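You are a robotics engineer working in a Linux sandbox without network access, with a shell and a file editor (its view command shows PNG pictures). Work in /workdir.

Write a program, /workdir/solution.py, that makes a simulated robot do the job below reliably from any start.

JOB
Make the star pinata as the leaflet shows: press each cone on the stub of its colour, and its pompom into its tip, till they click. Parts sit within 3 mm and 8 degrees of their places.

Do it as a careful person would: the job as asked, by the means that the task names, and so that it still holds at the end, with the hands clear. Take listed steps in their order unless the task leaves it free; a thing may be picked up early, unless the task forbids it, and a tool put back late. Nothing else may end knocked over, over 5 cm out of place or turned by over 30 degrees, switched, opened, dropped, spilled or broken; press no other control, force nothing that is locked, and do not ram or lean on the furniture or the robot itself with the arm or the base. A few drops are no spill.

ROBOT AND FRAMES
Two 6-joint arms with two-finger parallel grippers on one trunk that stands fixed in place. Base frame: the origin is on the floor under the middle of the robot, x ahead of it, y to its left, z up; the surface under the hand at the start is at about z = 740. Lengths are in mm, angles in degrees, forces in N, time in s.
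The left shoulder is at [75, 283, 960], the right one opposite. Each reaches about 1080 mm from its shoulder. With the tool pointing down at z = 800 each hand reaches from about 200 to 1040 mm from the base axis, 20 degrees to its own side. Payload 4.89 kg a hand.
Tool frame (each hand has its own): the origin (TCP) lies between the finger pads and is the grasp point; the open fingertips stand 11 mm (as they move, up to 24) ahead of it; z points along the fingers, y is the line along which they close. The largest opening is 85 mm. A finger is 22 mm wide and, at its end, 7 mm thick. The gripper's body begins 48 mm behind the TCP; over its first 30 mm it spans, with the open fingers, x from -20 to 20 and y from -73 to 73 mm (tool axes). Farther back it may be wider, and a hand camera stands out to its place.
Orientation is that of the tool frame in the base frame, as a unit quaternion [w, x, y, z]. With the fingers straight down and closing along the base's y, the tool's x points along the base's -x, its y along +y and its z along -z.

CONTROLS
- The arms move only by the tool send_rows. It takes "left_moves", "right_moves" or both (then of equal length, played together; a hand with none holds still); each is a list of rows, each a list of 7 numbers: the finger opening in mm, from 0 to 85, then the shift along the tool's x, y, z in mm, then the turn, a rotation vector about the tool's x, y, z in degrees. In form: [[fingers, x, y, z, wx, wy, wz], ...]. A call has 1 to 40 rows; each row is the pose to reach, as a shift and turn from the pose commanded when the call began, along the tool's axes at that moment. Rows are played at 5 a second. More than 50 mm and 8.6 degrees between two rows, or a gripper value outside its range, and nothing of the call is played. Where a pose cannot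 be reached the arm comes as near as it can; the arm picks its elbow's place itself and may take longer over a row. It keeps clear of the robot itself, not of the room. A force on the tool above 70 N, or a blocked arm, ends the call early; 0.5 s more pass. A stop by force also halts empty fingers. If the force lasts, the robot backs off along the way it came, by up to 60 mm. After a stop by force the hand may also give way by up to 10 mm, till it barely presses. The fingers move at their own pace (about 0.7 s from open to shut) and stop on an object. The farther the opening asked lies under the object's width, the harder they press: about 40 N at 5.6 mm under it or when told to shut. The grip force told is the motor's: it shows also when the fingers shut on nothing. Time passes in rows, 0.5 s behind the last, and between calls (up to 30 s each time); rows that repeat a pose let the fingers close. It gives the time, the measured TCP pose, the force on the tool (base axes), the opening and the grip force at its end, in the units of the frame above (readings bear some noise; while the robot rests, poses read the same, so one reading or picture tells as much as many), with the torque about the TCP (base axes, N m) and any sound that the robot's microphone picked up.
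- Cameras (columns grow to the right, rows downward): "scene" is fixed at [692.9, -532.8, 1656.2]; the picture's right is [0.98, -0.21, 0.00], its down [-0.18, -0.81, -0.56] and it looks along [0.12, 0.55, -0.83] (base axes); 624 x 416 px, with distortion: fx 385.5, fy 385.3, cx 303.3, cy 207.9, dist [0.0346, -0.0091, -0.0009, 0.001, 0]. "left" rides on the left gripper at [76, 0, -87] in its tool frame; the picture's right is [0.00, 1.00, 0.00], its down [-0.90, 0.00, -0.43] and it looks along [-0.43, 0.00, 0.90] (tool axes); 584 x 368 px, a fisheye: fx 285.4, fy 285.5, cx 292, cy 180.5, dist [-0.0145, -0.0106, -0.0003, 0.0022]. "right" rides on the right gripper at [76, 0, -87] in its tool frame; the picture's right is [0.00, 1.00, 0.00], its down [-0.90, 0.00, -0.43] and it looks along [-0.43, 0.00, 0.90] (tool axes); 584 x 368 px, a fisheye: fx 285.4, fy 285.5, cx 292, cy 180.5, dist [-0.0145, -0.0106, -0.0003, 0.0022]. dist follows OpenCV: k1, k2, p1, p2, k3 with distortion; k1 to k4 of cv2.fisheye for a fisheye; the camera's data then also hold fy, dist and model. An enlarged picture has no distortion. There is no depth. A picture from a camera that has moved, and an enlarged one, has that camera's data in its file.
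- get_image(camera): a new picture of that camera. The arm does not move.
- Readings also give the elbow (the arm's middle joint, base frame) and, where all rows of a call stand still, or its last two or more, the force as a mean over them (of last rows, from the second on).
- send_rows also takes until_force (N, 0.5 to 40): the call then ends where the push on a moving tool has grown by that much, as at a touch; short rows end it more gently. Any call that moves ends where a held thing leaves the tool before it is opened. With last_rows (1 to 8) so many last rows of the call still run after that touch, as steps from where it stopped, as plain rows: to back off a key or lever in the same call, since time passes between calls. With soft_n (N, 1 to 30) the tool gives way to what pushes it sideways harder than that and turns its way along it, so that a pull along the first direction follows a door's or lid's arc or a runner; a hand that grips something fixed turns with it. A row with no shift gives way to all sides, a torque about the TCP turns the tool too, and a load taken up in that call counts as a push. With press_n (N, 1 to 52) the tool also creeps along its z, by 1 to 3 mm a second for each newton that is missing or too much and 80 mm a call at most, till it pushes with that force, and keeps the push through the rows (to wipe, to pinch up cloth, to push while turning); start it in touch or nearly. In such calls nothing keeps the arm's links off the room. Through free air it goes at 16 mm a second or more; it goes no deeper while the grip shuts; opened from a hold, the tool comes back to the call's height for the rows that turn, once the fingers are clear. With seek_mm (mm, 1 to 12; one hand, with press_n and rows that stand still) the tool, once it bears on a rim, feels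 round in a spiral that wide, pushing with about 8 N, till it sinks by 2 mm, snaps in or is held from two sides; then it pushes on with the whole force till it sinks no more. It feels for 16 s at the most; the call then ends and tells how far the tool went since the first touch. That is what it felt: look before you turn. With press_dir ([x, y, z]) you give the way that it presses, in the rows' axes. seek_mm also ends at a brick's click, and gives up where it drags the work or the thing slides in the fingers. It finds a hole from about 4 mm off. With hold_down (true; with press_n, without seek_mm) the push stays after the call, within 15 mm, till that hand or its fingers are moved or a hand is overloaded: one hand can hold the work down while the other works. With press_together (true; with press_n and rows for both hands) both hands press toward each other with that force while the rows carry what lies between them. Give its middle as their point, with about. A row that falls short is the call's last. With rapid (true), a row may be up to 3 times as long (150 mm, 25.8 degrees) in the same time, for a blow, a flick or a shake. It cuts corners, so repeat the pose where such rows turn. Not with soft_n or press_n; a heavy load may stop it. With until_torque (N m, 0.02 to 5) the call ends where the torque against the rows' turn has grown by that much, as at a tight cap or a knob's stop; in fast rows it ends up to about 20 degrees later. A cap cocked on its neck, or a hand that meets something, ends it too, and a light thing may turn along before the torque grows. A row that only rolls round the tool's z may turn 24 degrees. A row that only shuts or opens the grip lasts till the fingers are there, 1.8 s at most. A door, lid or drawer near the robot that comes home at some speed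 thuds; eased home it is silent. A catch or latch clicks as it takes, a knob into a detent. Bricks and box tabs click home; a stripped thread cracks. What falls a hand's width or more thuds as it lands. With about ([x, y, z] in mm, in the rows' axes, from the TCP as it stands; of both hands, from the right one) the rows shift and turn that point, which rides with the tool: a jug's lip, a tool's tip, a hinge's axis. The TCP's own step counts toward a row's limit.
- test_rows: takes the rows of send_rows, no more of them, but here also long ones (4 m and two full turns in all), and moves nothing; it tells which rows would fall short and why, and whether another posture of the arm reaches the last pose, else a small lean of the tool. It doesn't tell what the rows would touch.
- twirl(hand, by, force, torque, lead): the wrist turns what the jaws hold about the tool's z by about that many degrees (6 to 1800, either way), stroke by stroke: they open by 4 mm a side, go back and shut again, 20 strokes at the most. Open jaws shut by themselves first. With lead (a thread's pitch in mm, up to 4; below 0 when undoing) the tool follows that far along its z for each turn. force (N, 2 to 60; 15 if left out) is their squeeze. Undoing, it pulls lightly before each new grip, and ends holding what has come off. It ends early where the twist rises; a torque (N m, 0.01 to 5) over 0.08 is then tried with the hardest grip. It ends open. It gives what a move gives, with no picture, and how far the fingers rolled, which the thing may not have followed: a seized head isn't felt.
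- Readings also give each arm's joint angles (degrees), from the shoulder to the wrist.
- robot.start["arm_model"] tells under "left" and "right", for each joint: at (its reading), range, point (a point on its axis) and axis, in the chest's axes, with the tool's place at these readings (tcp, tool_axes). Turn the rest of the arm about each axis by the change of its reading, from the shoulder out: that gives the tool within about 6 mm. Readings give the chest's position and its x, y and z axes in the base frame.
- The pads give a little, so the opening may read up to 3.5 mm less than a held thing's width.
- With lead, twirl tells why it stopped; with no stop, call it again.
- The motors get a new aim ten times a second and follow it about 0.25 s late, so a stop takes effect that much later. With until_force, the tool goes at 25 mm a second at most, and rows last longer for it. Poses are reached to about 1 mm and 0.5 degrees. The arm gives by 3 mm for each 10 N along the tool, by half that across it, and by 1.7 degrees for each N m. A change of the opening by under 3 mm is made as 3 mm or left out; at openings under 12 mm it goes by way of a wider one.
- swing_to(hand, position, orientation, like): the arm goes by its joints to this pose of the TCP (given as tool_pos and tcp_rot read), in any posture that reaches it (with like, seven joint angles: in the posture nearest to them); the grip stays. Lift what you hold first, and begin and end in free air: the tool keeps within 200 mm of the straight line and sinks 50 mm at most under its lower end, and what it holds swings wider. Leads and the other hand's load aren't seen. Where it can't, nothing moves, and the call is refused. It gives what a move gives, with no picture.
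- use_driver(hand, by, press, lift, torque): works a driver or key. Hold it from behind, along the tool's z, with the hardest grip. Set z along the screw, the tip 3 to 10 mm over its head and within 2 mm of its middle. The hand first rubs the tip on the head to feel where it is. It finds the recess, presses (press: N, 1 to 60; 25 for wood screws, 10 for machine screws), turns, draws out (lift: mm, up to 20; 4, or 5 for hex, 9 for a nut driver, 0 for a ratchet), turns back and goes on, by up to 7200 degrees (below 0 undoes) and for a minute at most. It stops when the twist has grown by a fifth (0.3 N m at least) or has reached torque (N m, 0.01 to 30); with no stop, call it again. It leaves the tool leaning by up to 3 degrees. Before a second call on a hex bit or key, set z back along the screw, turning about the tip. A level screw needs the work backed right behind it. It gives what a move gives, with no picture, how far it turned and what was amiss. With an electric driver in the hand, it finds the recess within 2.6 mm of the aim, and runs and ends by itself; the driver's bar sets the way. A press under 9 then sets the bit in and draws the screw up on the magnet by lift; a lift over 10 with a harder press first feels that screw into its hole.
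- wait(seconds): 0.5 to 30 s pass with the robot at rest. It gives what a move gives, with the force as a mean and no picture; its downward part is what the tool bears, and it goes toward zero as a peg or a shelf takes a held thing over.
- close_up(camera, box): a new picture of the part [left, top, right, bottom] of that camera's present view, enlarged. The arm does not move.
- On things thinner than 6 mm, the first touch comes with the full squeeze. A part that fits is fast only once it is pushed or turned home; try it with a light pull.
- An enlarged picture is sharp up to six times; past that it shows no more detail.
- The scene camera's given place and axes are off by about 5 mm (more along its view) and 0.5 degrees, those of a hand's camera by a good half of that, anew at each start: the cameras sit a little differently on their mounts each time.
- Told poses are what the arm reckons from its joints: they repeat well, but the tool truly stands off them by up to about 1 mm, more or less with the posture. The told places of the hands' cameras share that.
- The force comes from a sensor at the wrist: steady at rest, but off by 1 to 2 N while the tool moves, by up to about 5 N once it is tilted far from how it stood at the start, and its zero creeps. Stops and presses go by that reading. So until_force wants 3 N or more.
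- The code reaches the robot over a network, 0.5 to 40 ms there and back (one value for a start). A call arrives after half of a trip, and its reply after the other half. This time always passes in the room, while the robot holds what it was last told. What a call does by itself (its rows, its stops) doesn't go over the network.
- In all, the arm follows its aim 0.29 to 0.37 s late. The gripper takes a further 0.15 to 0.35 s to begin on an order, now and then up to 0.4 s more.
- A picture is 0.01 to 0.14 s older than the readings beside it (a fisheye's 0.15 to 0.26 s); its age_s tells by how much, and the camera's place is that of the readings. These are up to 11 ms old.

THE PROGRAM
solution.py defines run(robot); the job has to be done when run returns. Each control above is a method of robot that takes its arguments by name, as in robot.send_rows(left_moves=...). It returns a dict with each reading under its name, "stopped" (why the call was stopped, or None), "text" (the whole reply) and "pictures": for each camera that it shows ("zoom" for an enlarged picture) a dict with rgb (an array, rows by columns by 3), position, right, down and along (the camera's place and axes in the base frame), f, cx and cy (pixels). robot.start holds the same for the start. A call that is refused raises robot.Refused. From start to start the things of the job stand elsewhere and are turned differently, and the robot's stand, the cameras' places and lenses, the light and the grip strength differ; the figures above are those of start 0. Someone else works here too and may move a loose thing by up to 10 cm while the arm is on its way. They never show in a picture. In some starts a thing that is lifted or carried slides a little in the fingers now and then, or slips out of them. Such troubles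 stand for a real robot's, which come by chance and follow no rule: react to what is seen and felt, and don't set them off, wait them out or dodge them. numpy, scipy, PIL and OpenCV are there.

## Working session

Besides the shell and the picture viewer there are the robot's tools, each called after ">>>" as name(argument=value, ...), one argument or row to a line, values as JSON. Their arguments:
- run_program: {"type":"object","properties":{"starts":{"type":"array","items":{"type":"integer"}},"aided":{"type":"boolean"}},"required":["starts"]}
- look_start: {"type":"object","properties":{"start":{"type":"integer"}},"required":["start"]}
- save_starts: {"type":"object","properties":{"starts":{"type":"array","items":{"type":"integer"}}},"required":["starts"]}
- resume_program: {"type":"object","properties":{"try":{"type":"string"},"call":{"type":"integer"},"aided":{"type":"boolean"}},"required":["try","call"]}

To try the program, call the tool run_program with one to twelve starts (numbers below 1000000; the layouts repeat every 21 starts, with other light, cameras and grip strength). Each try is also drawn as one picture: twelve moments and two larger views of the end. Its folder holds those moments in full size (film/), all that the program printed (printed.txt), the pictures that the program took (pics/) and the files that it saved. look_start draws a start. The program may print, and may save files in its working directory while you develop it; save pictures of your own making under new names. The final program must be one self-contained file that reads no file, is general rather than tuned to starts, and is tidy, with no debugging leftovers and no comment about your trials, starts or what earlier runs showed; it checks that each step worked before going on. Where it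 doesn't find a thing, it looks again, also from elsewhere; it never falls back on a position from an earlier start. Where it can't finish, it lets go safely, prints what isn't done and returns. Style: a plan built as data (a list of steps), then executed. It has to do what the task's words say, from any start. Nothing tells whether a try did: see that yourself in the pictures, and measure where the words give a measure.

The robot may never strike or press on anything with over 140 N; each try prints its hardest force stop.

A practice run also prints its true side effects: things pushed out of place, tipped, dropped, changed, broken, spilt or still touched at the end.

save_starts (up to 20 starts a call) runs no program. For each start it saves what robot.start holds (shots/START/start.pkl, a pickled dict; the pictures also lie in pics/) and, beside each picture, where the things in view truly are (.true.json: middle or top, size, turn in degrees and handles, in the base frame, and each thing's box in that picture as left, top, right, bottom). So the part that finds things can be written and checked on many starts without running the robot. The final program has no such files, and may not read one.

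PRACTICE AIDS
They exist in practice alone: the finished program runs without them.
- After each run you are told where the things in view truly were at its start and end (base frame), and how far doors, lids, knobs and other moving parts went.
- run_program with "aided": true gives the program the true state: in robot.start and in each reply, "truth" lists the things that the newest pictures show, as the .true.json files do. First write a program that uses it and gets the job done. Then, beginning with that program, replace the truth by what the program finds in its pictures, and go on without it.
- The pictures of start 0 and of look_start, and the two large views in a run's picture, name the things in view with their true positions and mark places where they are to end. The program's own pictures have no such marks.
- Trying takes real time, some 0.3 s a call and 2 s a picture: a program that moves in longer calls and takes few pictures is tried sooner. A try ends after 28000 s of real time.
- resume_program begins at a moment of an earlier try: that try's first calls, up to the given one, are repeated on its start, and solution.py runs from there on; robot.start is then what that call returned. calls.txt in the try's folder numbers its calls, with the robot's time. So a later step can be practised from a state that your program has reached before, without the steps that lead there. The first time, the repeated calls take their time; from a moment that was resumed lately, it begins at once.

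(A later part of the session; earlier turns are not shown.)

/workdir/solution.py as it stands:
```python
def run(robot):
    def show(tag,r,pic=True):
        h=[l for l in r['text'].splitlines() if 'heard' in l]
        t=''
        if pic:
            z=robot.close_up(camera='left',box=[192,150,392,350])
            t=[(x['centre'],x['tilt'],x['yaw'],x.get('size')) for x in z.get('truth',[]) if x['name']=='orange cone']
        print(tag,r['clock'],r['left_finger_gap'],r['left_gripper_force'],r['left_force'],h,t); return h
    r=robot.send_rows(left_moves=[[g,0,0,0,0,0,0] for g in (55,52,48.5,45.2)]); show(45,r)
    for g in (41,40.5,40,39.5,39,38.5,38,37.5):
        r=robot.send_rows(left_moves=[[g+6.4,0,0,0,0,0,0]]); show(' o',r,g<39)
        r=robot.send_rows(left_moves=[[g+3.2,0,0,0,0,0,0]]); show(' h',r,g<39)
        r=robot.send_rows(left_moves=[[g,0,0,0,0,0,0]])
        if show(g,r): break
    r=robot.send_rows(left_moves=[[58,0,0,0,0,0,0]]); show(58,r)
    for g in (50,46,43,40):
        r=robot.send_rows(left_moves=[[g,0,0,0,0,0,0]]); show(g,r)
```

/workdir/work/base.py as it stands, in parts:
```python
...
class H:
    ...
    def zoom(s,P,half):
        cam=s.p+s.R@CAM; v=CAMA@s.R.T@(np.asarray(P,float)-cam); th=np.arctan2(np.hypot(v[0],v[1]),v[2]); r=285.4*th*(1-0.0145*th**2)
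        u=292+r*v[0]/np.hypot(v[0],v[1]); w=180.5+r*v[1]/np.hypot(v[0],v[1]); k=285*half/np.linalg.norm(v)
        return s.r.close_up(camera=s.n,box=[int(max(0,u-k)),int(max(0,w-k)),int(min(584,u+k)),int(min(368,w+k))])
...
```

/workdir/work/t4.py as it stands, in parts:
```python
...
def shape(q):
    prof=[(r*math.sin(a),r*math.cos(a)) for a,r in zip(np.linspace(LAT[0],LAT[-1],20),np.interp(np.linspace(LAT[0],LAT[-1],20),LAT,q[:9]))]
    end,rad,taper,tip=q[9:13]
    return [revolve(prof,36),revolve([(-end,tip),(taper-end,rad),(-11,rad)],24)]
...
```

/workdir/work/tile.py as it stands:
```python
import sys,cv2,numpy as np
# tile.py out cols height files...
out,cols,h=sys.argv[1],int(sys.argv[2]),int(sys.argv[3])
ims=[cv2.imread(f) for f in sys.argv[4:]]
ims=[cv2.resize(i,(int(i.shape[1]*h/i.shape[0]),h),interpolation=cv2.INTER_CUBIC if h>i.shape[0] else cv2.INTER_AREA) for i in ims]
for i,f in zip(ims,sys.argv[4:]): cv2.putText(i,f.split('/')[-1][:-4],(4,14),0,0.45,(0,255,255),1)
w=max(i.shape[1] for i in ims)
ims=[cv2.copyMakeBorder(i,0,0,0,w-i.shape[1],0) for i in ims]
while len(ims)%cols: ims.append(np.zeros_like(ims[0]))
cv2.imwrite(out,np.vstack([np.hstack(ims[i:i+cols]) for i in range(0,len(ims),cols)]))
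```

>>> resume_program(
  try="013_start0",
  call=43,
  aided=true,
)

```text
start 0: the program ran to its end; ended at 105 s after 24 calls; force stops 0; side effects: pinata cone orange broken; pinata cone orange is still touched; picture: runs/017_start0/film.png
truly, at the start (base frame, mm): papered pinata pot middle [779.0, 22.0, 812.0], turned -39.0 degrees; yellow cone middle [700.0, 303.0, 767.0], turned -158.0 degrees; red cone middle [880.0, 481.0, 795.0], turned -92.0 degrees; blue cone middle [721.0, 384.0, 765.0], turned 13.0 degrees; orange cone middle [809.0, 313.0, 765.0], turned -113.0 degrees; green cone middle [692.0, 510.0, 765.0], turned 97.0 degrees; pink cone middle [787.0, 380.0, 765.0], turned 2.0 degrees; purple cone middle [870.0, 407.0, 765.0], turned -115.0 degrees; yellow pompom middle [735.0, -210.0, 768.0], turned -90.0 degrees; red pompom middle [800.0, -145.0, 768.0], turned -90.0 degrees; blue pompom middle [865.0, -145.0, 768.0], turned -90.0 degrees; orange pompom middle [683.0, -166.0, 749.0], turned 69.0 degrees; green pompom middle [758.0, -338.0, 750.0], turned -19.0 degrees; pink pompom middle [670.0, -310.0, 750.0], turned -125.0 degrees; purple pompom middle [911.0, -279.0, 749.0], turned 60.0 degrees; pompom board middle [800.0, -210.0, 751.0], turned -90.0 degrees
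truly, at the end (base frame, mm): papered pinata pot middle [750.0, 19.0, 812.0], turned -9.0 degrees; yellow cone middle [700.0, 303.0, 767.0], turned -158.0 degrees; red cone middle [880.0, 481.0, 795.0], turned -92.0 degrees; blue cone middle [721.0, 384.0, 765.0], turned 13.0 degrees; orange cone middle [808.0, 312.0, 765.0], turned -113.0 degrees; green cone middle [692.0, 510.0, 765.0], turned 97.0 degrees; pink cone middle [787.0, 380.0, 765.0], turned 2.0 degrees; purple cone middle [870.0, 407.0, 765.0], turned -115.0 degrees; yellow pompom middle [735.0, -210.0, 768.0], turned -90.0 degrees; red pompom middle [800.0, -145.0, 768.0], turned -90.0 degrees; blue pompom middle [865.0, -145.0, 768.0], turned -90.0 degrees; orange pompom middle [683.0, -166.0, 749.0], turned 69.0 degrees; green pompom middle [758.0, -338.0, 750.0], turned -19.0 degrees; pink pompom middle [670.0, -310.0, 750.0], turned -125.0 degrees; purple pompom middle [911.0, -279.0, 749.0], turned 60.0 degrees; cone board middle [802.0, 407.0, 744.0], turned -92.0 degrees
45 84.4 45.3 0.0 [0.7, -1.4, -2.5] [] [([809.0, 313.0, 765.0], 101, -113.0, [45.0, 44.0, 92.0])]
 o 86.0 48.0 0.0 [0.1, -1.5, -2.1] [] 
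 h 87.5 44.1 0.0 [0.5, -1.2, -2.3] [] 
41 89.1 42.0 23.7 [0.0, -1.5, -1.8] [] [([809.0, 312.0, 765.0], 101, -114.0, [45.0, 44.0, 92.0])]
 o 90.6 47.1 0.1 [0.3, -1.3, -2.8] [] 
 h 92.2 44.4 0.0 [0.3, -1.2, -2.5] [] 
40.5 93.7 41.7 3.7 [0.0, -1.0, -2.0] [] [([809.0, 312.0, 765.0], 101, -113.0, [45.0, 44.0, 92.0])]
 o 95.0 45.9 0.1 [-0.1, -1.6, -2.1] [] 
 h 96.5 43.2 0.0 [-0.2, -1.2, -2.4] [] 
40 98.1 50.1 0.1 [0.1, -1.0, -2.2] ['heard: crack'] [([809.0, 312.0, 765.0], 101, -113.0, [45.0, 44.0, 92.0])]
58 99.4 57.9 0.0 [-0.1, -1.3, -1.7] [] [([809.0, 313.0, 765.0], 101, -113.0, [45.0, 44.0, 92.0])]
50 100.7 50.1 0.1 [-0.1, -1.2, -2.2] [] [([809.0, 313.0, 765.0], 101, -113.0, [45.0, 44.0, 92.0])]
46 102.2 45.9 0.0 [0.2, -1.2, -2.0] [] [([809.0, 313.0, 765.0], 101, -113.0, [45.0, 44.0, 92.0])]
43 103.8 42.9 0.1 [-0.1, -1.3, -1.6] [] [([809.0, 313.0, 765.0], 101, -113.0, [45.0, 44.0, 92.0])]
40 105.3 39.9 0.1 [-0.1, -1.6, -1.8] [] [([808.0, 312.0, 765.0], 101, -113.0, [45.0, 44.0, 92.0])]
```

```bash
cd /workdir; ls runs/017_start0/pics | head -40; python work/tile.py /tmp/t.png 3 420 $(ls runs/017_start0/pics/*zoom*.png | tail -9)
```

```text
059_zoom.json
059_zoom.png
064_zoom.json
064_zoom.png
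069_zoom.json
069_zoom.png
074_zoom.json
074_zoom.png
076_zoom.json
076_zoom.png
078_zoom.json
078_zoom.png
080_zoom.json
080_zoom.png
083_zoom.json
083_zoom.png
085_zoom.json
085_zoom.png
```

View /tmp/t.png

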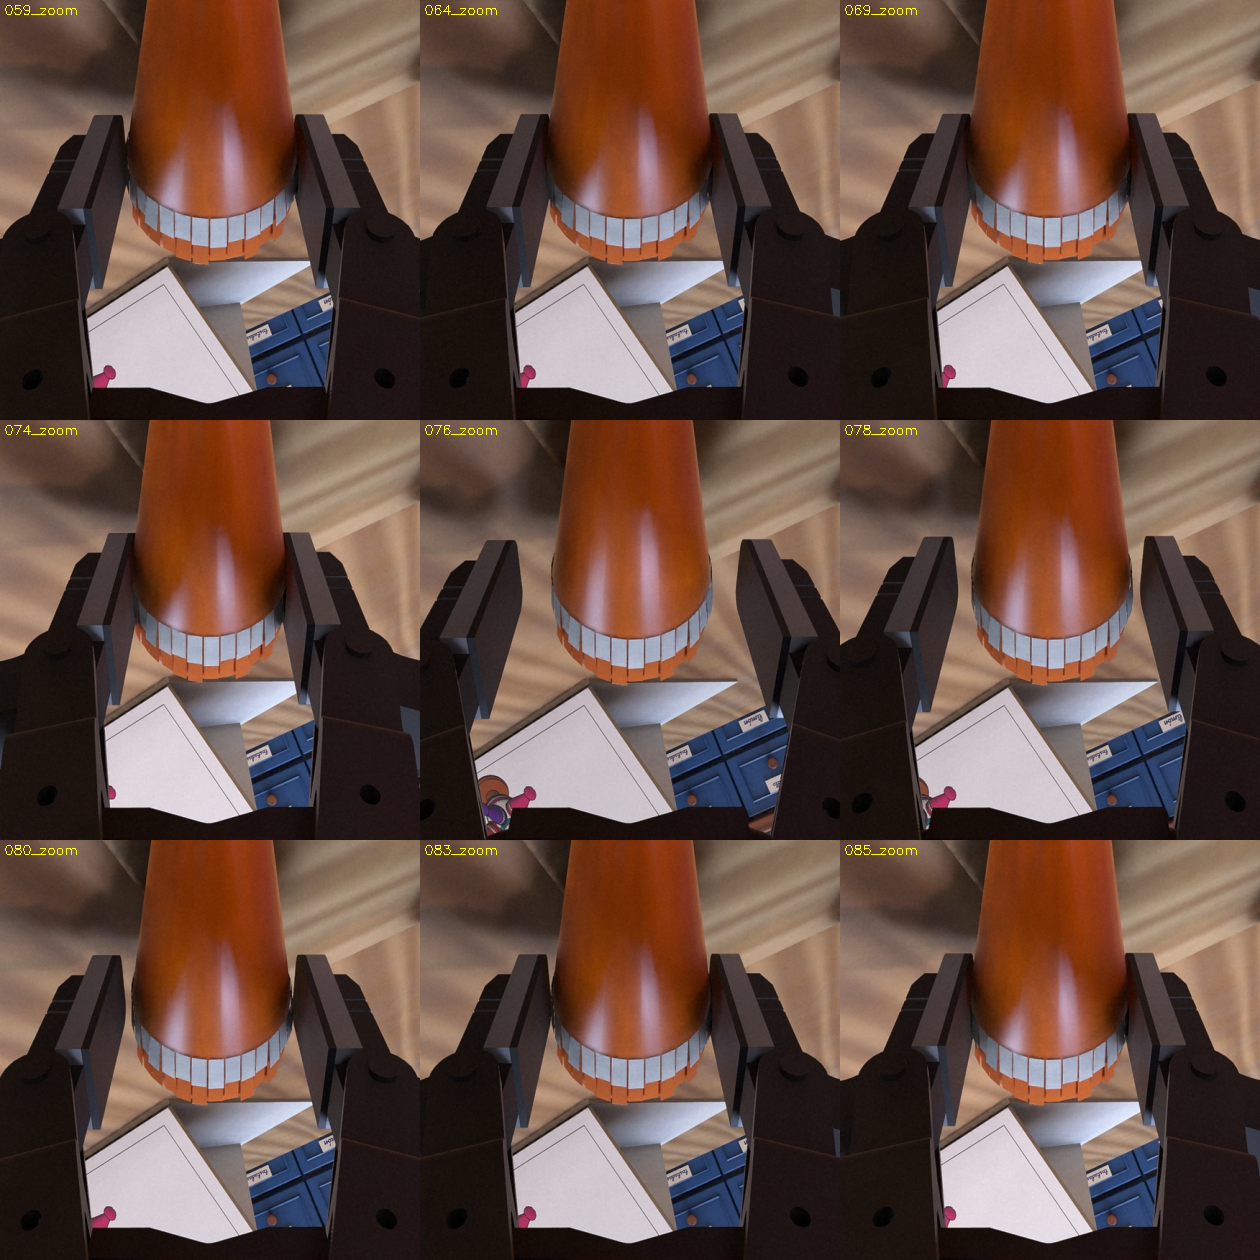

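```bash
cd /workdir; for r in 004 005 006 007; do echo "=== $r"; ls runs/${r}_start4; grep -v '^$' runs/${r}_start4/printed.txt | cut -c1-230 | head -40; done
```

```text
=== 004
calls.txt
film
film.png
pics
printed.txt
solution.py
[739.4, -17.4, 1013.5] [ 790.14034965   38.12876016 1002.06902317] None
[649.2, -75.7, 984.7] [699.92868858 -24.15682004 981.37023102] None
[728.8, -154.8, 959.1] [780.76448556 -99.85446999 950.15464261] None
[604.6, -78.2, 951.1] [653.47302089 -28.44845293 952.03646413] None
[521.8, -75.0, 845.5] [561.12047614 -30.36385716 853.64292856] None
clock: 16.5
left_tool_pos: [499.9, 400.1, 1100.2]
left_tcp_rot: [0.0, 0.0, 1.0, 0.0]
left_force: [-0.3, 0.3, -1.1]
left_moment: [-0.04, -0.03, -0.01]
left_finger_gap: 85.2
left_gripper_force: 0.1
left_joint angles: [-15.1, -9.6, 0.0, 105.0, 95.4, 90.0, -15.1]
left_elbow: [-5.8, 394.9, 1379.0]
right_tool_pos: [721.6, -21.8, 970.3]
right_tcp_rot: [0.042, 0.02, 0.999, 0.006]
right_force: [-0.1, 0.3, 0.2]
right_moment: [-0.03, -0.03, -0.02]
right_finger_gap: 60.5
right_gripper_force: 0.0
right_joint angles: [21.4, 37.8, 0.0, 65.8, 108.4, 91.2, 23.6]
right_elbow: [299.9, -317.9, 1296.0]
right joints allow a turn about the tool's z of: [150.0, -190.0]
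chest position: [-0.2, -0.0, 960.1]
chest axes: [[1.0, 0.0, 0.0], [0.0, 1.0, -0.0001], [0.0, 0.0001, 1.0]]
clock: 18.1
left_tool_pos: [499.9, 400.0, 1100.2]
left_tcp_rot: [0.0, 0.0, 1.0, 0.0]
left_force: [0.3, -0.1, -0.9]
left_moment: [0.01, 0.04, -0.01]
left_finger_gap: 85.2
left_gripper_force: 0.0
left_joint angles: [-15.1, -9.5, 0.0, 105.0, 95.4, 90.0, -15.1]
left_elbow: [-5.8, 394.9, 1379.0]
right_tool_pos: [727.8, -21.8, 900.3]
right_tcp_rot: [0.044, 0.019, 0.999, 0.007]
right_force: [0.4, 0.1, 0.6]
right_moment: [0.01, 0.07, 0.0]
right_finger_gap: 60.0
right_gripper_force: 0.1
=== 005
calls.txt
film
film.png
pics
printed.txt
solution.py
UNREACHABLE [792.74470644  32.         962.14927222]
 left t 4.4 pos [776.9, 65.1, 971.4] cmd [776.9  65.1 971.4] F [0.8, 0.3, -1.5] M [0.0, 0.18, 0.0] gap 85.2 0.2 | None ['left hand out of reach, approached as far as the arm can: row 10 (row 10: joint 3 at its end (1 is at the sho
 left t 6.0 pos [721.4, 82.7, 947.6] cmd [720.8  82.6 947. ] F [-0.4, -0.7, -0.6] M [0.06, 0.0, 0.01] gap 85.2 0.1 | None []
 left t 9.1 pos [750.9, 114.7, 938.8] cmd [750.9 114.5 938.4] F [-0.2, -1.0, 0.1] M [0.13, 0.01, 0.02] gap 85.2 0.0 | None []
 left t 10.8 pos [705.2, 69.9, 945.4] cmd [704.9  69.6 944.6] F [1.0, -1.0, -0.3] M [0.1, 0.12, 0.07] gap 85.2 0.1 | None []
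 left t 16.1 pos [714.9, 11.2, 952.7] cmd [714.6  11.1 952.4] F [0.5, -0.7, -0.5] M [0.07, 0.06, 0.0] gap 85.2 0.1 | None []
 left t 20.2 pos [769.2, 31.6, 891.6] cmd [769.  32. 888.] F [-0.7, -0.8, 6.0] M [0.05, 0.09, 0.01] gap 60.7 1.8 | None []
grip left t 22.2 pos [769.3, 31.9, 898.7] cmd [769.  32. 888.] F [-2.44, 0.26, 13.24] M [-0.02, 0.2, -0.13] gap 46.8 34.8 | None []
 left t 23.8 pos [769.4, 31.9, 898.7] cmd [769.  32. 888.] F [-4.04, 2.06, 18.03] M [-0.25, 0.25, -0.14] gap 46.8 35.0 | None []
lift left t 25.2 pos [769.4, 31.9, 898.7] cmd [769.  32. 890.] F [-0.29, -0.09, 13.63] M [-0.01, 0.17, -0.06] gap 46.8 35.6 | None []
lift left t 26.6 pos [769.4, 31.9, 898.7] cmd [769.  32. 892.] F [0.44, -0.53, 10.02] M [-0.06, 0.12, -0.03] gap 46.8 35.2 | None []
lift left t 28.1 pos [769.4, 31.9, 898.7] cmd [769.  32. 894.] F [1.13, -0.95, 6.28] M [0.02, 0.04, -0.05] gap 46.8 35.1 | None []
lift left t 29.5 pos [769.4, 31.9, 898.7] cmd [769.  32. 896.] F [1.8, -1.26, 2.67] M [-0.03, 0.02, -0.02] gap 46.8 34.9 | None []
 left t 31.2 pos [701.4, 31.9, 898.7] cmd [699.  32. 896.] F [5.5, -0.7, 2.4] M [-0.1, -0.06, 0.04] gap 46.8 35.2 | None []
 left t 33.3 pos [699.2, 32.1, 898.7] cmd [699.  32. 896.] F [0.4, -0.5, 4.1] M [0.05, 0.14, -0.2] gap 46.8 34.7 | None []
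 left t 34.3 pos [699.2, 32.0, 898.7] cmd [699.  32. 888.] F [-3.2, 1.3, 19.7] M [0.17, 0.23, -0.19] gap 46.8 34.4 | None []
=== 006
calls.txt
film
film.png
pics
printed.txt
solution.py
 left t 3.7 pos [624.7, 139.9, 1125.4] cmd [ 624.8  140.2 1125.5] F [-0.3, -0.4, 0.0] M [0.05, 0.01, -0.01] gap 85.2 0.2 | None []
 left t 5.2 pos [684.9, 103.6, 1028.4] cmd [ 685.4  103.8 1028.6] F [0.0, 0.0, 0.1] M [0.02, 0.05, -0.02] gap 85.2 0.1 | None []
 left t 6.7 pos [742.8, 68.7, 935.7] cmd [743.5  69.  935.6] F [-0.1, -0.5, 0.1] M [0.07, 0.04, -0.01] gap 85.2 0.1 | None []
 left t 9.9 pos [738.4, 199.2, 1047.8] cmd [ 738.9  198.9 1047.8] F [0.4, -0.7, -0.5] M [0.07, 0.07, -0.03] gap 85.2 0.1 | None []
 left t 11.8 pos [707.8, 65.3, 961.8] cmd [708.1  65.3 961.1] F [1.0, -0.4, -0.2] M [0.02, 0.14, 0.02] gap 85.2 0.1 | None []
 left t 13.7 pos [611.0, 77.0, 935.9] cmd [611.3  77.  935.6] F [2.1, -2.0, -1.0] M [0.13, 0.06, 0.25] gap 85.2 0.2 | None []
 left t 18.2 pos [699.6, 0.8, 990.8] cmd [699.7   1.2 991. ] F [0.0, -0.7, -0.2] M [0.08, 0.02, 0.0] gap 85.2 0.0 | None []
 left t 21.1 pos [747.1, 365.2, 954.5] cmd [747.7 365.  954.8] F [0.8, -0.7, -1.4] M [0.12, 0.14, -0.04] gap 85.2 0.2 | None []
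 left t 22.5 pos [794.4, 364.7, 846.2] cmd [795.2 365.  846.5] F [0.3, 0.1, -1.8] M [-0.01, 0.13, 0.01] gap 85.2 0.0 | None []
 left t 24.6 pos [710.6, 351.5, 859.5] cmd [711.2 351.5 859.5] F [1.1, -1.1, -1.0] M [0.14, 0.07, 0.07] gap 85.2 0.0 | None []
 left t 27.5 pos [756.7, 420.1, 863.0] cmd [757.  419.8 862.9] F [-0.1, -0.7, -0.4] M [0.07, 0.02, 0.0] gap 85.2 0.0 | None []
 left t 32.2 pos [756.3, 310.1, 862.8] cmd [757.  310.2 862.9] F [1.7, -0.5, -1.4] M [0.14, 0.2, 0.08] gap 85.2 0.1 | None []
 right t 37.3 pos [688.9, -384.8, 900.2] cmd [ 689.1 -385.   900.5] F [-0.2, -0.6, -0.4] M [0.1, -0.01, -0.01] gap 85.2 0.1 | None []
 right t 38.8 pos [726.6, -385.5, 810.5] cmd [ 727.2 -385.   810.6] F [0.1, -0.5, -0.6] M [0.09, 0.05, -0.01] gap 85.2 0.2 | None []
 right t 40.8 pos [678.7, -393.5, 810.8] cmd [ 678.6 -393.8  810.7] F [0.0, 0.7, 1.0] M [-0.1, 0.09, -0.07] gap 85.2 0.0 | None []
 right t 43.7 pos [697.1, -365.0, 812.3] cmd [ 696.9 -364.9  812.2] F [-1.9, -0.6, -0.3] M [0.09, -0.25, 0.08] gap 85.2 0.1 | None []
 right t 48.4 pos [697.3, -405.2, 812.1] cmd [ 696.9 -405.1  812.2] F [1.0, 1.2, 0.6] M [-0.2, 0.17, 0.01] gap 85.2 0.1 | None []
=== 007
calls.txt
film
film.png
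pics
printed.txt
solution.py
 left t 7.0 pos [559.3, 118.4, 1061.6] cmd [ 560.   118.8 1061.2] F [0.5, -1.3, -0.4] M [0.05, 0.15, -0.07] gap 85.2 0.0 | None []
 left t 25.8 pos [873.0, 311.2, 779.3] cmd [873.2 311.  780. ] F [-0.2, -0.3, 0.3] M [0.06, 0.02, 0.01] gap 58.3 0.1 | None []
grip left t 27.6 pos [873.1, 311.3, 779.7] cmd [873.2 311.  780. ] F [-0.28, -0.41, 0.45] M [0.08, -0.01, 0.0] gap 41.5 33.7 | None []
 left t 29.5 pos [872.9, 311.2, 929.7] cmd [873.2 311.  930. ] F [0.0, -0.4, -0.5] M [0.03, 0.04, -0.01] gap 41.5 33.7 | None []
 left t 33.2 pos [775.9, 117.7, 879.5] cmd [776.5 117.6 879.7] F [1.52, -0.36, -1.86] M [0.11, 0.18, 0.05] gap 42.7 35.9 | None []
 right t 37.7 pos [642.3, 70.1, 928.6] cmd [642.2  70.3 928.7] F [-1.8, 2.6, 2.6] M [-0.27, 0.17, -0.39] gap 85.2 0.2 | None []
18 left t 38.9 pos [775.9, 111.7, 876.8] cmd [776.  111.3 876.7] F [1.09, 0.02, -2.28] M [0.04, 0.12, 0.04] gap 42.7 36.3 | None []
      s 18.4
14 left t 40.2 pos [775.8, 107.7, 874.8] cmd [775.7 107.7 875. ] F [0.83, -0.03, -1.38] M [0.03, 0.1, 0.04] gap 42.7 35.6 | None []
      s 13.9
11 left t 41.4 pos [774.9, 104.5, 873.6] cmd [775.5 105.  873.7] F [0.25, 0.31, -1.37] M [0.01, 0.13, 0.03] gap 42.7 35.6 | None []
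      s 10.5
9 left t 42.7 pos [774.9, 103.1, 873.2] cmd [775.3 103.2 872.9] F [-0.98, 0.34, -0.39] M [0.12, 0.08, 0.01] gap 42.7 35.9 | None []
      s 9.0
7 left t 43.9 pos [774.5, 100.9, 872.2] cmd [775.2 101.4 872. ] F [0.62, -0.03, -1.36] M [0.12, 0.17, 0.06] gap 42.7 35.4 | None []
      s 6.6
6 left t 45.2 pos [774.5, 100.9, 872.2] cmd [775.1 100.5 871.6] F [0.94, -0.45, -1.55] M [0.1, 0.19, 0.06] gap 42.7 35.8 | None []
      s 6.6
5 left t 46.4 pos [774.5, 99.7, 871.5] cmd [775.   99.6 871.2] F [-0.27, 1.39, -0.05] M [0.06, 0.25, 0.04] gap 42.7 35.6 | None []
      s 5.2
4 left t 47.7 pos [774.9, 98.8, 871.4] cmd [774.9  98.7 870.8] F [-0.26, 2.33, 0.55] M [0.08, 0.21, 0.03] gap 42.7 36.2 | None []
      s 4.4
3 left t 48.9 pos [774.8, 98.4, 871.2] cmd [774.9  97.8 870.3] F [1.99, 2.16, 0.76] M [0.1, 0.18, 0.08] gap 42.7 35.6 | None []
      s 3.9
2 left t 50.1 pos [774.8, 97.4, 871.2] cmd [774.8  96.9 869.9] F [1.95, 3.24, 0.88] M [0.08, 0.13, 0.07] gap 42.7 36.2 | None []
      s 3.0
1 left t 51.4 pos [774.7, 97.0, 871.0] cmd [774.7  96.  869.5] F [2.32, 2.56, 0.68] M [0.09, 0.13, 0.07] gap 42.7 36.0 | None []
      s 2.6
0 left t 52.7 pos [774.8, 96.0, 870.4] cmd [774.6  95.1 869.1] F [0.63, 4.93, 2.56] M [0.09, 0.18, 0.05] gap 42.7 35.9 | None []
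      s 1.4
-1 left t 53.9 pos [774.7, 95.7, 870.3] cmd [774.6  94.2 868.6] F [2.29, 5.23, 2.88] M [0.01, 0.14, 0.08] gap 42.7 35.4 | None []
      s 1.1
-2 left t 55.2 pos [775.1, 94.8, 870.5] cmd [774.5  93.3 868.2] F [0.76, 5.44, 2.99] M [0.03, 0.02, 0.02] gap 42.7 35.9 | None []
      s 0.4
-4 left t 56.4 pos [775.1, 92.8, 870.2] cmd [774.3  91.5 867.4] F [0.82, 5.86, 5.11] M [0.03, 0.12, 0.04] gap 42.7 36.1 | None []
      s -1.5
-6 left t 57.6 pos [775.0, 91.3, 870.3] cmd [774.2  89.6 866.5] F [2.09, 5.86, 7.31] M [0.11, 0.15, 0.05] gap 42.7 35.2 | None []
      s -2.8
-8 left t 58.9 pos [774.9, 88.8, 870.2] cmd [774.   87.8 865.7] F [1.3, 5.35, 8.58] M [0.1, 0.12, 0.03] gap 42.7 35.7 | None []
      s -5.1
```

```bash
cd /workdir; tail -45 runs/005_start4/solution.py; echo ......; tail -30 runs/004_start4/solution.py
```

```text
        link = np.cross(z, across)
        s = np.linalg.norm(link)
        if s < 1e-3:
            return None
        link /= s
        w2 = w3 - self.wrist * link
        x, h = (w2 - self.base) @ ahead, w2[2] - self.base[2]
        c = (x * x + h * h - self.upper ** 2 - self.fore ** 2) / (2 * self.upper * self.fore)
        if abs(c) > 1:
            return None
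        bend = math.acos(c)
        lift = math.atan2(x, h) - math.atan2(self.fore * math.sin(bend), self.upper + self.fore * c)
        pitch = lift + bend + math.atan2(link[2], link @ ahead)
        pitch = (pitch + math.radians(76)) % (2 * math.pi) - math.radians(76)
        swing = math.atan2(s, -self.side * (z @ across))
        roll = -self.side * math.atan2(np.cross(-link, R[:, 0]) @ z, -link @ R[:, 0])
        q = np.degrees([-self.side * az, lift, 0.0, bend, pitch, swing, roll])
        elbow = self.base + self.elbow_off * across + self.upper * (math.sin(lift) * ahead + math.cos(lift) * UP)
        w1 = w2 + (self.elbow_off - self.offset) * across
        return q, (elbow, w1, w2, w3)
def run(robot):
    st=robot.start
    T={t['name']:t for t in st['truth']}
    L=H(robot,'left'); Rr=H(robot,'right')
    c=np.array(T['papered pinata pot']['centre'],float)
    Rr.move([450,-400,1100])
    for d,xh in (([0.05,0,-1],[-1,0,0]),([0.5,-0.3,-0.8],[-1,0,0]),([0.1,-0.7,-0.7],[0,1,0]),([0.3,-0.4,-0.8],[0.5,1,0]),([0.4,0.3,-0.8],[-.5,-1,0])):
        p,R=look_pose(c,d,260,xh)
        o=L.move(p,R); L.info(o)
        L.zoom(c+[0,0,15],80)
    R0=frame([0,0,-1],[-1,0,0])
    o=L.move([c[0],c[1],960],R0,g=60)
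    o=L.move([c[0],c[1],888],step=15); L.info(o)
    o=L.move(g=0); L.info(o,'grip')
    o=robot.wait(seconds=1); L.info(o)
    for k in range(4):
        o=L.move(L.p+[0,0,2],hold=3); L.info(o,'lift')
        if o['left_force'][2]<-15: 
            L.move(L.p+[0,0,-2]);L.move(g=60);L.move(L.p+[0,0,100]); return
    scene_zoom(robot,c+[0,0,30],110)
    o=L.move(L.p+[-70,0,0],step=15); L.info(o)
    o=L.move(L.p,turn(UP,50)@L.R); L.info(o)
    o=L.move(L.p+[0,0,-8],step=4); L.info(o)
    o=L.move(g=60)
    o=L.move(L.p+[0,0,100])
......
    T={t['name']:t for t in st['truth']}
    L=H(robot,'left'); Rr=H(robot,'right')
    for b in ([315,30,405,90],[375,50,465,110],[300,70,390,130],[360,95,450,155],[290,105,380,165],[350,135,440,195]):
        robot.close_up(camera='scene',box=b)
    c=np.array(T['papered pinata pot']['centre'],float)
    L.move([500,400,1100])
    for d in ([0.05,0,-1],[0.5,0.3,-0.8],[0.1,0.7,-0.7],[0.7,0.3,-0.6]):
        p,R=look_pose(c,d,300,np.array([-1,-0.2,0.]))
        o=Rr.move(p,R); print(o['right_tool_pos'],p,o['stopped'])
        zoom_at(robot,Rr,c,95)
    # low side view, camera under the hand
    p,R=look_pose(c,[1,0.3,-0.05],330,np.array([0,0,-1.]))
    o=Rr.move(p+[0,0,100],R);o=Rr.move(p,R); print(o['right_tool_pos'],p,o['stopped'])
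    zoom_at(robot,Rr,c,95)
    zoom_at(robot,Rr,c+[0,0,-45],58)
    zoom_at(robot,Rr,c+[0,0,45],58)
    Rr.move(p+[0,0,120])
    R0=frame([0,0,-1],[-1,0,0])
    o=Rr.move([c[0],c[1],960],R0,g=60); print(o['text'])
    o=Rr.move([c[0],c[1],890],step=15); print(o['text'])
    o=Rr.move(Rr.p,g=0); print(o['text'])
    o=robot.wait(seconds=1); print(o['right_force'])
    for k in range(5):
        o=Rr.move(Rr.p+[0,0,2]); o=robot.wait(seconds=0.5); print(o['right_tool_pos'],o['right_force'],o['right_moment'],o['right_finger_gap'])
    zoom_at(robot,Rr,c+[0,0,45],70)
    o=Rr.move(Rr.p+[-70,0,0],step=15); print(o['stopped'],o['right_force'])
    o=Rr.move(Rr.p,Rot.from_rotvec([0,0,50],degrees=True).as_matrix()@Rr.R); print(o['stopped'],o['right_force'])
    o=Rr.move(Rr.p+[0,0,-10],step=4); print(o['stopped'],o['right_force'])
    o=Rr.move(Rr.p,g=60)
    o=Rr.move(Rr.p+[0,0,100])
```

```bash
cd /workdir; sed -n '/^def run/,$p' runs/007_start4/solution.py; for r in 008 009 010; do echo "=== $r"; cut -c1-200 runs/${r}_start4/printed.txt | head -50; done
```

```text
def run(robot):
    st=robot.start
    T={t['name']:t for t in st['truth']}
    L=H(robot,'left'); Rr=H(robot,'right')
    # gripper pictures
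    Rr.move([560,-100,950],frame([0,0,-1],[-1,0,0]))
    p,R=look_pose([560,-100,1030],[0,-1,-0.0],330,[0,0,-1.]); 
    L.move([520,330,1100],R); o=L.move(p,R); L.info(o); L.zoom([560,-100,1030],150)
    Rr.move(R=frame([0,0,-1],[0,-1,0])); L.zoom([560,-100,1030],150)
    Rr.move(g=50,hold=4); L.zoom([560,-100,980],90)
    Rr.move(g=25,hold=4); L.zoom([560,-100,980],90)
    L.move([520,330,1100]); Rr.move([500,-300,1100],frame([0,0,-1],[-1,0,0]),g=85)
    t=T['orange cone']; a=heading(t['yaw']-90,-11.3); b=np.array(t['centre'])+[0,0,.5]-46*a
    n=unit(UP-a*a[2]); th=np.radians(80)
    back=a*np.cos(th)+n*np.sin(th); R=frame(-back,a); g=b+15*a; p=g+9*back
    L.move(p+back*120,R,g=58); L.move(p+back*40); o=L.move(p,step=10,until_force=8); L.info(o)
    o=L.move(g=0); L.info(o,'grip'); L.zoom(b+40*a,62)
    o=L.move(p+[0,0,150],step=25); L.info(o)
    aT=R.T@a; bT=R.T@(b-p)
    L.zoom(L.p+L.R@(bT+40*aT),62)
    c=np.array([769.3,31.5,829.25]); s=heading(85.2,25.2); n=unit(UP-s*s[2]); back=s*np.cos(th)+n*np.sin(th); R=frame(-back,s)
    at=lambda d: c+s*(58.1+d)-R@bT
    L.move(at(60)+[0,0,40],R); o=L.move(at(25),step=15,hold=2); L.info(o)
    L.zoom(c+s*95,80)
    p,Rv=look_pose(c+s*80,[1,0.25,-0.25],260,[0,0,-1.]); Rr.move(p+[0,0,100],Rv); o=Rr.move(p,Rv); Rr.info(o); Rr.zoom(c+s*90,90)
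    for d in (18,14,11,9,7,6,5,4,3,2,1,0,-1,-2,-4,-6,-8):
        o=L.move(at(d),hold=2); L.info(o,d); print('      s',((np.array(o['left_tool_pos'])-at(0))@s).round(1))
        if d in (7,2,-8): Rr.zoom(c+s*60,90)
    L.move(g=58,hold=3); Rr.zoom(c+s*60,90); L.move(L.p+back*70,step=15); Rr.zoom(c+s*60,90)
=== 008
 right t 74.6 pos [769.1, 24.0, 911.9] cmd [769.   24.  912.5] F [0.0, 0.0, 0.2] M [0.02, 0.01, 0.01] gap 50.4 0.1 | None []
hold right t 76.7 pos [769.3, 24.0, 912.1] cmd [769.   24.  912.5] F [0.11, -0.08, 0.35] M [0.01, -0.01, -0.01] gap 36.5 35.9 | None []
 left t 78.3 pos [783.0, 190.9, 907.7] cmd [783.  190.4 907.9] F [0.75, -1.86, 0.47] M [0.19, 0.14, 0.14] gap 0.0 28.6 | None []
Traceback (most recent call last):
  File "solution.py", line 104, in run
    scene_zoom(robot,c+s*80,130)
    ~~~~~~~~~~^^^^^^^^^^^^^^^^^^
  File "solution.py", line 40, in scene_zoom
    c=robot.start['pictures']['scene']; v=np.array([c['right'],c['down'],c['along']])@(np.asarray(P,float)-c['position'])
      ~~~~~~~~~~~~~~~~~~~~~~~^^^^^^^^^
KeyError: 'scene'
=== 009
 right t 74.7 pos [769.1, 23.9, 912.5] cmd [769.   24.  912.5] F [-0.1, -0.2, 0.1] M [0.05, 0.01, 0.02] gap 50.4 0.0 | None []
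hold right t 76.7 pos [769.3, 23.8, 912.4] cmd [769.   24.  912.5] F [0.06, -0.05, 0.26] M [0.04, 0.02, -0.02] gap 36.5 34.7 | None []
 left t 78.4 pos [783.4, 189.6, 907.9] cmd [783.  190.4 907.9] F [0.67, -1.76, 0.51] M [0.17, 0.14, 0.11] gap 0.0 29.0 | None []
5 left t 79.7 pos [783.0, 185.4, 905.9] cmd [782.6 185.8 905.7] F [0.45, -1.99, 0.62] M [0.2, 0.14, 0.15] gap 0.0 28.9 | None []
       right t 79.7 pos [769.3, 23.8, 912.4] cmd [769.   24.  912.5] F [-0.2, -0.08, 0.23] M [0.05, 0.01, 0.0] gap 36.5 35.5 | None []
      s 4.7 push -1.5
3 left t 80.9 pos [782.7, 183.3, 905.1] cmd [782.4 184.  904.9] F [0.42, -1.98, 0.69] M [0.23, 0.19, 0.14] gap 0.0 29.1 | None []
       right t 80.9 pos [769.3, 23.8, 912.4] cmd [769.   24.  912.5] F [-0.15, -0.09, 0.2] M [0.02, 0.0, 0.04] gap 36.5 35.4 | None []
      s 2.4 push -1.5
1 left t 82.2 pos [782.8, 181.3, 904.3] cmd [782.3 182.2 904. ] F [0.58, -1.47, 0.27] M [0.11, 0.13, 0.05] gap 0.0 29.4 | None []
       right t 82.2 pos [769.3, 23.8, 912.4] cmd [769.   24.  912.5] F [-0.11, 0.02, 0.23] M [0.03, 0.0, -0.01] gap 36.5 35.5 | None []
      s 0.3 push -1.2
0 left t 83.4 pos [782.8, 181.3, 904.3] cmd [782.2 181.3 903.6] F [0.59, -1.3, 0.19] M [0.15, 0.12, 0.1] gap 0.0 28.9 | None []
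       right t 83.4 pos [769.3, 23.8, 912.4] cmd [769.   24.  912.5] F [-0.12, 0.01, 0.14] M [0.05, 0.02, 0.0] gap 36.5 35.3 | None []
      s 0.3 push -1.4
-1 left t 84.6 pos [782.3, 180.6, 903.2] cmd [782.1 180.4 903.2] F [0.79, -1.73, 0.5] M [0.17, 0.19, 0.07] gap 0.0 29.3 | None []
       right t 84.6 pos [769.3, 23.8, 912.4] cmd [769.   24.  912.5] F [-0.13, -0.05, 0.14] M [0.03, 0.01, 0.02] gap 36.5 35.6 | None []
      s -0.8 push -1.2
-2 left t 85.9 pos [782.6, 179.4, 903.3] cmd [782.1 179.5 902.7] F [0.8, -1.27, 0.8] M [0.17, 0.19, 0.08] gap 0.0 28.9 | None []
       right t 85.9 pos [769.3, 23.8, 912.4] cmd [769.   24.  912.5] F [-0.14, -0.13, 0.14] M [0.04, -0.02, 0.01] gap 36.5 35.0 | None []
      s -1.8 push -0.5
-3 left t 87.1 pos [782.2, 179.4, 902.9] cmd [782.  178.6 902.3] F [1.36, 0.77, 2.1] M [0.17, 0.17, 0.11] gap 0.0 28.9 | None []
       right t 87.1 pos [769.3, 23.8, 912.4] cmd [769.   24.  912.5] F [-0.1, -0.31, 0.14] M [0.04, -0.01, 0.0] gap 36.5 35.7 | None []
      s -2.0 push 1.6
-4 left t 88.4 pos [782.3, 178.9, 903.3] cmd [781.9 177.7 901.9] F [1.49, 2.96, 3.14] M [0.23, 0.2, 0.13] gap 0.0 29.0 | None []
       right t 88.4 pos [769.2, 23.7, 912.4] cmd [769.   24.  912.5] F [-0.12, -0.79, 0.19] M [0.05, -0.05, 0.02] gap 36.5 35.3 | None []
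      s -2.3 push 4.0
-5 left t 89.6 pos [782.3, 178.9, 903.3] cmd [781.8 176.8 901.5] F [1.56, 2.91, 3.2] M [0.19, 0.19, 0.1] gap 0.0 29.0 | None []
       right t 89.6 pos [769.2, 23.7, 912.4] cmd [769.   24.  912.5] F [-0.16, -1.17, 0.14] M [0.01, -0.04, 0.02] gap 36.5 35.7 | None []
      s -2.3 push 4.0
-6 left t 90.8 pos [781.9, 178.3, 903.1] cmd [781.8 175.9 901. ] F [2.0, 5.2, 4.4] M [0.2, 0.22, 0.1] gap 0.0 29.4 | None []
       right t 90.8 pos [769.4, 23.7, 912.2] cmd [769.   24.  912.5] F [-0.72, -2.52, 0.26] M [0.03, 0.0, 0.03] gap 36.5 35.5 | None []
      s -3.0 push 7.0
-8 left t 92.1 pos [782.1, 177.3, 903.1] cmd [781.6 174.1 900.2] F [1.71, 7.85, 5.67] M [0.21, 0.15, 0.15] gap 0.0 29.3 | None []
       right t 92.1 pos [769.1, 22.8, 912.2] cmd [769.   24.  912.5] F [-1.23, -4.48, 0.17] M [-0.02, -0.03, 0.03] gap 36.5 35.2 | None []
      s -3.9 push 9.8
-10 left t 93.3 pos [782.1, 176.3, 903.2] cmd [781.5 172.3 899.3] F [2.45, 9.98, 6.27] M [0.22, 0.19, 0.13] gap 0.0 28.9 | None []
       right t 93.3 pos [769.2, 22.1, 912.4] cmd [769.   24.  912.5] F [-1.92, -6.31, 0.38] M [-0.09, -0.05, 0.04] gap 36.5 35.5 | None []
      s -4.7 push 11.8
-12 left t 94.6 pos [781.8, 175.6, 903.1] cmd [781.3 170.5 898.5] F [3.13, 12.84, 7.39] M [0.21, 0.22, 0.11] gap 0.0 28.9 | None []
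       right t 94.6 pos [769.1, 21.3, 912.4] cmd [769.   24.  912.5] F [-2.38, -7.96, 0.52] M [-0.14, -0.06, 0.07] gap 36.5 35.3 | None []
      s -5.4 push 15.0
-14 left t 95.8 pos [781.7, 173.9, 902.4] cmd [781.2 168.7 897.6] F [3.02, 14.25, 8.67] M [0.2, 0.12, 0.17] gap 0.0 29.2 | None ['heard: snap']
       right t 95.8 pos [769.2, 20.5, 912.1] cmd [769.   24.  912.5] F [-2.83, -10.44, 0.75] M [-0.21, 0.01, 0.06] gap 36.5 35.4 | None ['heard: snap']
      s -7.3 push 16.2
-16 left t 97.1 pos [781.7, 173.0, 903.1] cmd [781.  166.9 896.8] F [2.31, 16.58, 10.37] M [0.15, 0.13, 0.14] gap 0.0 28.9 | None []
       right t 97.1 pos [769.2, 20.0, 912.1] cmd [769.   24.  912.5] F [-2.88, -11.44, 0.65] M [-0.24, -0.07, 0.06] gap 36.5 35.4 | None []
      s -7.8 push 19.8
clock: 97.1
left_tool_pos: [781.7, 173.0, 903.1]
=== 010
hold right t 110.9 pos [769.1, 23.3, 914.0] cmd [769.2  23.4 912.5] F [-1.37, -1.32, 0.48] M [0.01, -0.01, 0.02] gap 36.0 35.7 | None []
turned right t 115.7 pos [719.8, 0.3, 913.7] cmd [720.    0.  912.5] F [-1.3, 0.0, 0.9] M [0.11, 0.18, -0.05] gap 36.0 35.8 | None []
 right t 127.0 pos [723.8, -197.1, 789.3] cmd [ 723.8 -197.1  789.3] F [-0.7, 1.5, 2.3] M [-0.24, 0.06, -0.21] gap 42.5 0.3 | stopped in row 8 (right hand): the force on the tool changed by as much as
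grip right t 128.2 pos [724.3, -197.6, 790.0] cmd [ 723.8 -197.1  789.3] F [-1.12, 1.08, 2.66] M [-0.27, 0.02, -0.22] gap 25.2 35.8 | None []
 right t 129.9 pos [726.9, -198.3, 811.0] cmd [ 726.5 -198.1  811.2] F [-1.1, 1.8, 1.2] M [-0.21, 0.02, -0.24] gap 25.2 35.5 | None []
 right t 138.0 pos [565.3, -73.3, 920.5] cmd [564.9 -73.  919.9] F [-0.02, 1.1, 1.31] M [-0.13, 0.02, -0.1] gap 24.7 35.8 | None []
 left t 141.3 pos [570.1, 92.1, 977.4] cmd [570.1  92.1 977.4] F [3.2, -3.3, -1.7] M [-0.21, -0.06, -0.17] gap 85.2 0.1 | None ['left hand out of reach, approached as far as the arm can: row 1 (row 1:
```

```bash
cd /workdir; cat > /tmp/w.py <<'EOF'
import cv2,numpy as np,glob,sys
for f in sorted(glob.glob(sys.argv[1]+'/pics/*zoom.png')):
    im=cv2.imread(f); h,w=im.shape[:2]
    hsv=cv2.cvtColor(im.astype(np.float32)/255,cv2.COLOR_BGR2HSV)
    out=[]
    for fy in (0.03,0.12,0.22):
        s=hsv[int(fy*h)-3:int(fy*h)+4,:,1].mean(0); m=np.where(s>0.72)[0]
        out.append((m.min(),m.max(),m.max()-m.min()) if len(m) else None)
    print(f[-12:],im.shape,[tuple(map(int,o)) if o else None for o in out])
EOF
python /tmp/w.py runs/017_start0 | tail -9; python /tmp/w.py runs/015_start0 | tail -8
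```

```text
059_zoom.png (584, 584, 3) [(201, 383, 182), (196, 383, 187), (197, 387, 190)]
064_zoom.png (584, 584, 3) [(200, 377, 177), (193, 378, 185), (196, 382, 186)]
069_zoom.png (584, 584, 3) [(201, 377, 176), (196, 375, 179), (197, 381, 184)]
074_zoom.png (584, 584, 3) [(208, 370, 162), (201, 370, 169), (202, 375, 173)]
076_zoom.png (584, 584, 3) [(206, 382, 176), (200, 375, 175), (203, 381, 178)]
078_zoom.png (584, 584, 3) [(207, 382, 175), (200, 375, 175), (203, 380, 177)]
080_zoom.png (584, 584, 3) [(207, 382, 175), (200, 375, 175), (205, 380, 175)]
083_zoom.png (584, 584, 3) [(207, 373, 166), (203, 375, 172), (204, 380, 176)]
085_zoom.png (584, 584, 3) [(205, 373, 168), (201, 373, 172), (203, 377, 174)]
062_zoom.png (584, 584, 3) [(158, 423, 265), (147, 428, 281), (142, 429, 287)]
065_zoom.png (584, 584, 3) [(161, 422, 261), (149, 426, 277), (145, 430, 285)]
069_zoom.png (584, 584, 3) [(170, 413, 243), (162, 417, 255), (151, 420, 269)]
072_zoom.png (584, 584, 3) [(175, 408, 233), (168, 412, 244), (157, 409, 252)]
076_zoom.png (584, 584, 3) [(179, 404, 225), (172, 407, 235), (162, 409, 247)]
079_zoom.png (584, 584, 3) [(179, 403, 224), (172, 405, 233), (162, 404, 242)]
```

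```bash
cd /workdir; cat > solution.py <<'EOF'
def run(robot):
    t=[0]
    def go(rows):
        r=robot.send_rows(right_moves=rows); d=r['clock']-t[0]; t[0]=r['clock']
        return f"{r['right_finger_gap']:.1f}/{r['right_gripper_force']:.0f}({d:.1f})"
    def wait(s=1):
        r=robot.wait(seconds=s); t[0]=r['clock']
        return f"{r['right_finger_gap']:.1f}/{r['right_gripper_force']:.0f}"
    still=lambda g:[g,0,0,0,0,0,0]
    for mode in ('one','two','moving','ramp'):
        for g in (36.5,36,35.5,35,34.5,34,33.5,33):
            out=[]
            for k in range(2):
                go([still(48)])
                if mode=='one': a=go([still(g)])
                if mode=='two': go([still(g+4)]); a=go([still(g)])
                if mode=='moving': a=go([[g,0,0,0,0,0,1],[g,0,0,0,0,0,0],[g,0,0,0,0,0,0.5],[g,0,0,0,0,0,0]])
                if mode=='ramp': a=go([[g+7,0,0,0,0,0,1],[g+3.5,0,0,0,0,0,0],[g,0,0,0,0,0,0.5],[g,0,0,0,0,0,0]])
                out.append(a+' '+wait(1))
            print(mode,g,' | '.join(out))
    go([still(48)])
EOF
```

```text
(no output)
```

>>> resume_program(
  try="013_start0",
  call=30,
)

```text
start 0: the program ran to its end; ended at 352 s after 209 calls; force stops 0; side effects: none; picture: runs/018_start0/film.png
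truly, at the start (base frame, mm): papered pinata pot middle [779.0, 22.0, 812.0], turned -39.0 degrees; yellow cone middle [700.0, 303.0, 767.0], turned -158.0 degrees; red cone middle [880.0, 481.0, 795.0], turned -92.0 degrees; blue cone middle [721.0, 384.0, 765.0], turned 13.0 degrees; orange cone middle [809.0, 313.0, 765.0], turned -113.0 degrees; green cone middle [692.0, 510.0, 765.0], turned 97.0 degrees; pink cone middle [787.0, 380.0, 765.0], turned 2.0 degrees; purple cone middle [870.0, 407.0, 765.0], turned -115.0 degrees; yellow pompom middle [735.0, -210.0, 768.0], turned -90.0 degrees; red pompom middle [800.0, -145.0, 768.0], turned -90.0 degrees; blue pompom middle [865.0, -145.0, 768.0], turned -90.0 degrees; orange pompom middle [683.0, -166.0, 749.0], turned 69.0 degrees; green pompom middle [758.0, -338.0, 750.0], turned -19.0 degrees; pink pompom middle [670.0, -310.0, 750.0], turned -125.0 degrees; purple pompom middle [911.0, -279.0, 749.0], turned 60.0 degrees; pompom board middle [800.0, -210.0, 751.0], turned -90.0 degrees
truly, at the end (base frame, mm): papered pinata pot middle [779.0, 22.0, 812.0], turned -33.0 degrees; yellow cone middle [700.0, 303.0, 767.0], turned -158.0 degrees; red cone middle [880.0, 481.0, 795.0], turned -92.0 degrees; blue cone middle [721.0, 384.0, 765.0], turned 13.0 degrees; orange cone middle [809.0, 313.0, 765.0], turned -113.0 degrees; green cone middle [692.0, 510.0, 765.0], turned 97.0 degrees; pink cone middle [787.0, 380.0, 765.0], turned 2.0 degrees; purple cone middle [870.0, 407.0, 765.0], turned -115.0 degrees; yellow pompom middle [735.0, -210.0, 768.0], turned -90.0 degrees; red pompom middle [800.0, -145.0, 768.0], turned -90.0 degrees; blue pompom middle [865.0, -145.0, 768.0], turned -90.0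 degrees; orange pompom middle [683.0, -166.0, 749.0], turned 69.0 degrees; green pompom middle [758.0, -338.0, 750.0], turned -19.0 degrees; pink pompom middle [670.0, -310.0, 750.0], turned -125.0 degrees; purple pompom middle [911.0, -279.0, 749.0], turned 60.0 degrees; pompom board middle [800.0, -210.0, 751.0], turned -90.0 degrees
one 36.5 36.0/0(1.3) 36.0/0 | 36.0/0(1.5) 36.0/0
one 36 36.0/0(1.3) 36.0/0 | 36.0/0(1.3) 36.0/0
one 35.5 36.0/0(1.3) 36.0/0 | 36.0/0(1.3) 36.0/0
one 35 36.0/3(1.3) 36.0/3 | 36.0/3(1.3) 36.0/3
one 34.5 36.0/19(1.2) 36.0/19 | 36.0/19(1.3) 36.0/19
one 34 36.0/19(1.4) 36.0/19 | 36.0/18(1.5) 36.0/19
one 33.5 36.0/19(1.6) 36.0/19 | 36.0/19(1.7) 36.0/19
one 33 36.0/19(1.4) 36.0/19 | 36.0/19(1.3) 36.0/19
two 36.5 36.3/0(1.6) 36.3/0 | 36.3/0(1.5) 36.3/0
two 36 36.3/0(1.3) 36.3/0 | 36.3/0(1.3) 36.3/0
two 35.5 36.0/2(1.6) 36.0/2 | 36.0/0(1.1) 36.0/0
two 35 36.0/3(1.6) 36.0/4 | 36.0/5(1.6) 36.0/4
two 34.5 36.0/19(1.5) 36.0/19 | 36.0/19(1.6) 36.0/19
two 34 36.0/19(1.1) 36.0/18 | 36.0/19(1.5) 36.0/19
two 33.5 36.0/19(1.5) 36.0/19 | 36.0/18(1.6) 36.0/19
two 33 36.0/19(1.5) 36.0/18 | 36.0/19(1.4) 36.0/19
moving 36.5 36.3/0(1.5) 36.3/0 | 36.3/0(1.4) 36.3/0
moving 36 36.3/0(1.5) 36.3/0 | 36.3/0(1.5) 36.3/0
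moving 35.5 36.0/1(1.5) 36.0/2 | 36.0/0(1.5) 36.0/0
moving 35 36.0/4(1.4) 36.0/4 | 36.0/4(1.5) 36.0/4
moving 34.5 36.0/19(1.4) 36.0/19 | 36.0/19(1.5) 36.0/19
moving 34 36.0/19(1.4) 36.0/18 | 36.0/19(1.5) 36.0/18
moving 33.5 36.0/19(1.4) 36.0/19 | 36.0/19(1.5) 36.0/20
moving 33 36.0/20(1.5) 36.0/19 | 36.0/20(2.1) 36.0/20
ramp 36.5 36.3/0(1.5) 36.3/0 | 36.0/0(1.4) 36.0/0
ramp 36 36.0/0(1.5) 36.0/1 | 36.0/1(1.4) 36.0/1
ramp 35.5 36.0/2(1.5) 36.0/1 | 36.0/2(1.5) 36.0/1
ramp 35 36.0/4(1.5) 36.0/4 | 36.0/4(1.5) 36.0/4
ramp 34.5 36.0/20(1.5) 36.0/20 | 36.0/19(1.5) 36.0/19
ramp 34 36.0/18(1.5) 36.0/18 | 36.0/18(1.5) 36.0/19
ramp 33.5 36.0/18(1.4) 36.0/19 | 36.0/19(1.5) 36.0/18
ramp 33 36.0/17(1.4) 36.0/18 | 36.0/18(1.5) 36.0/18
```

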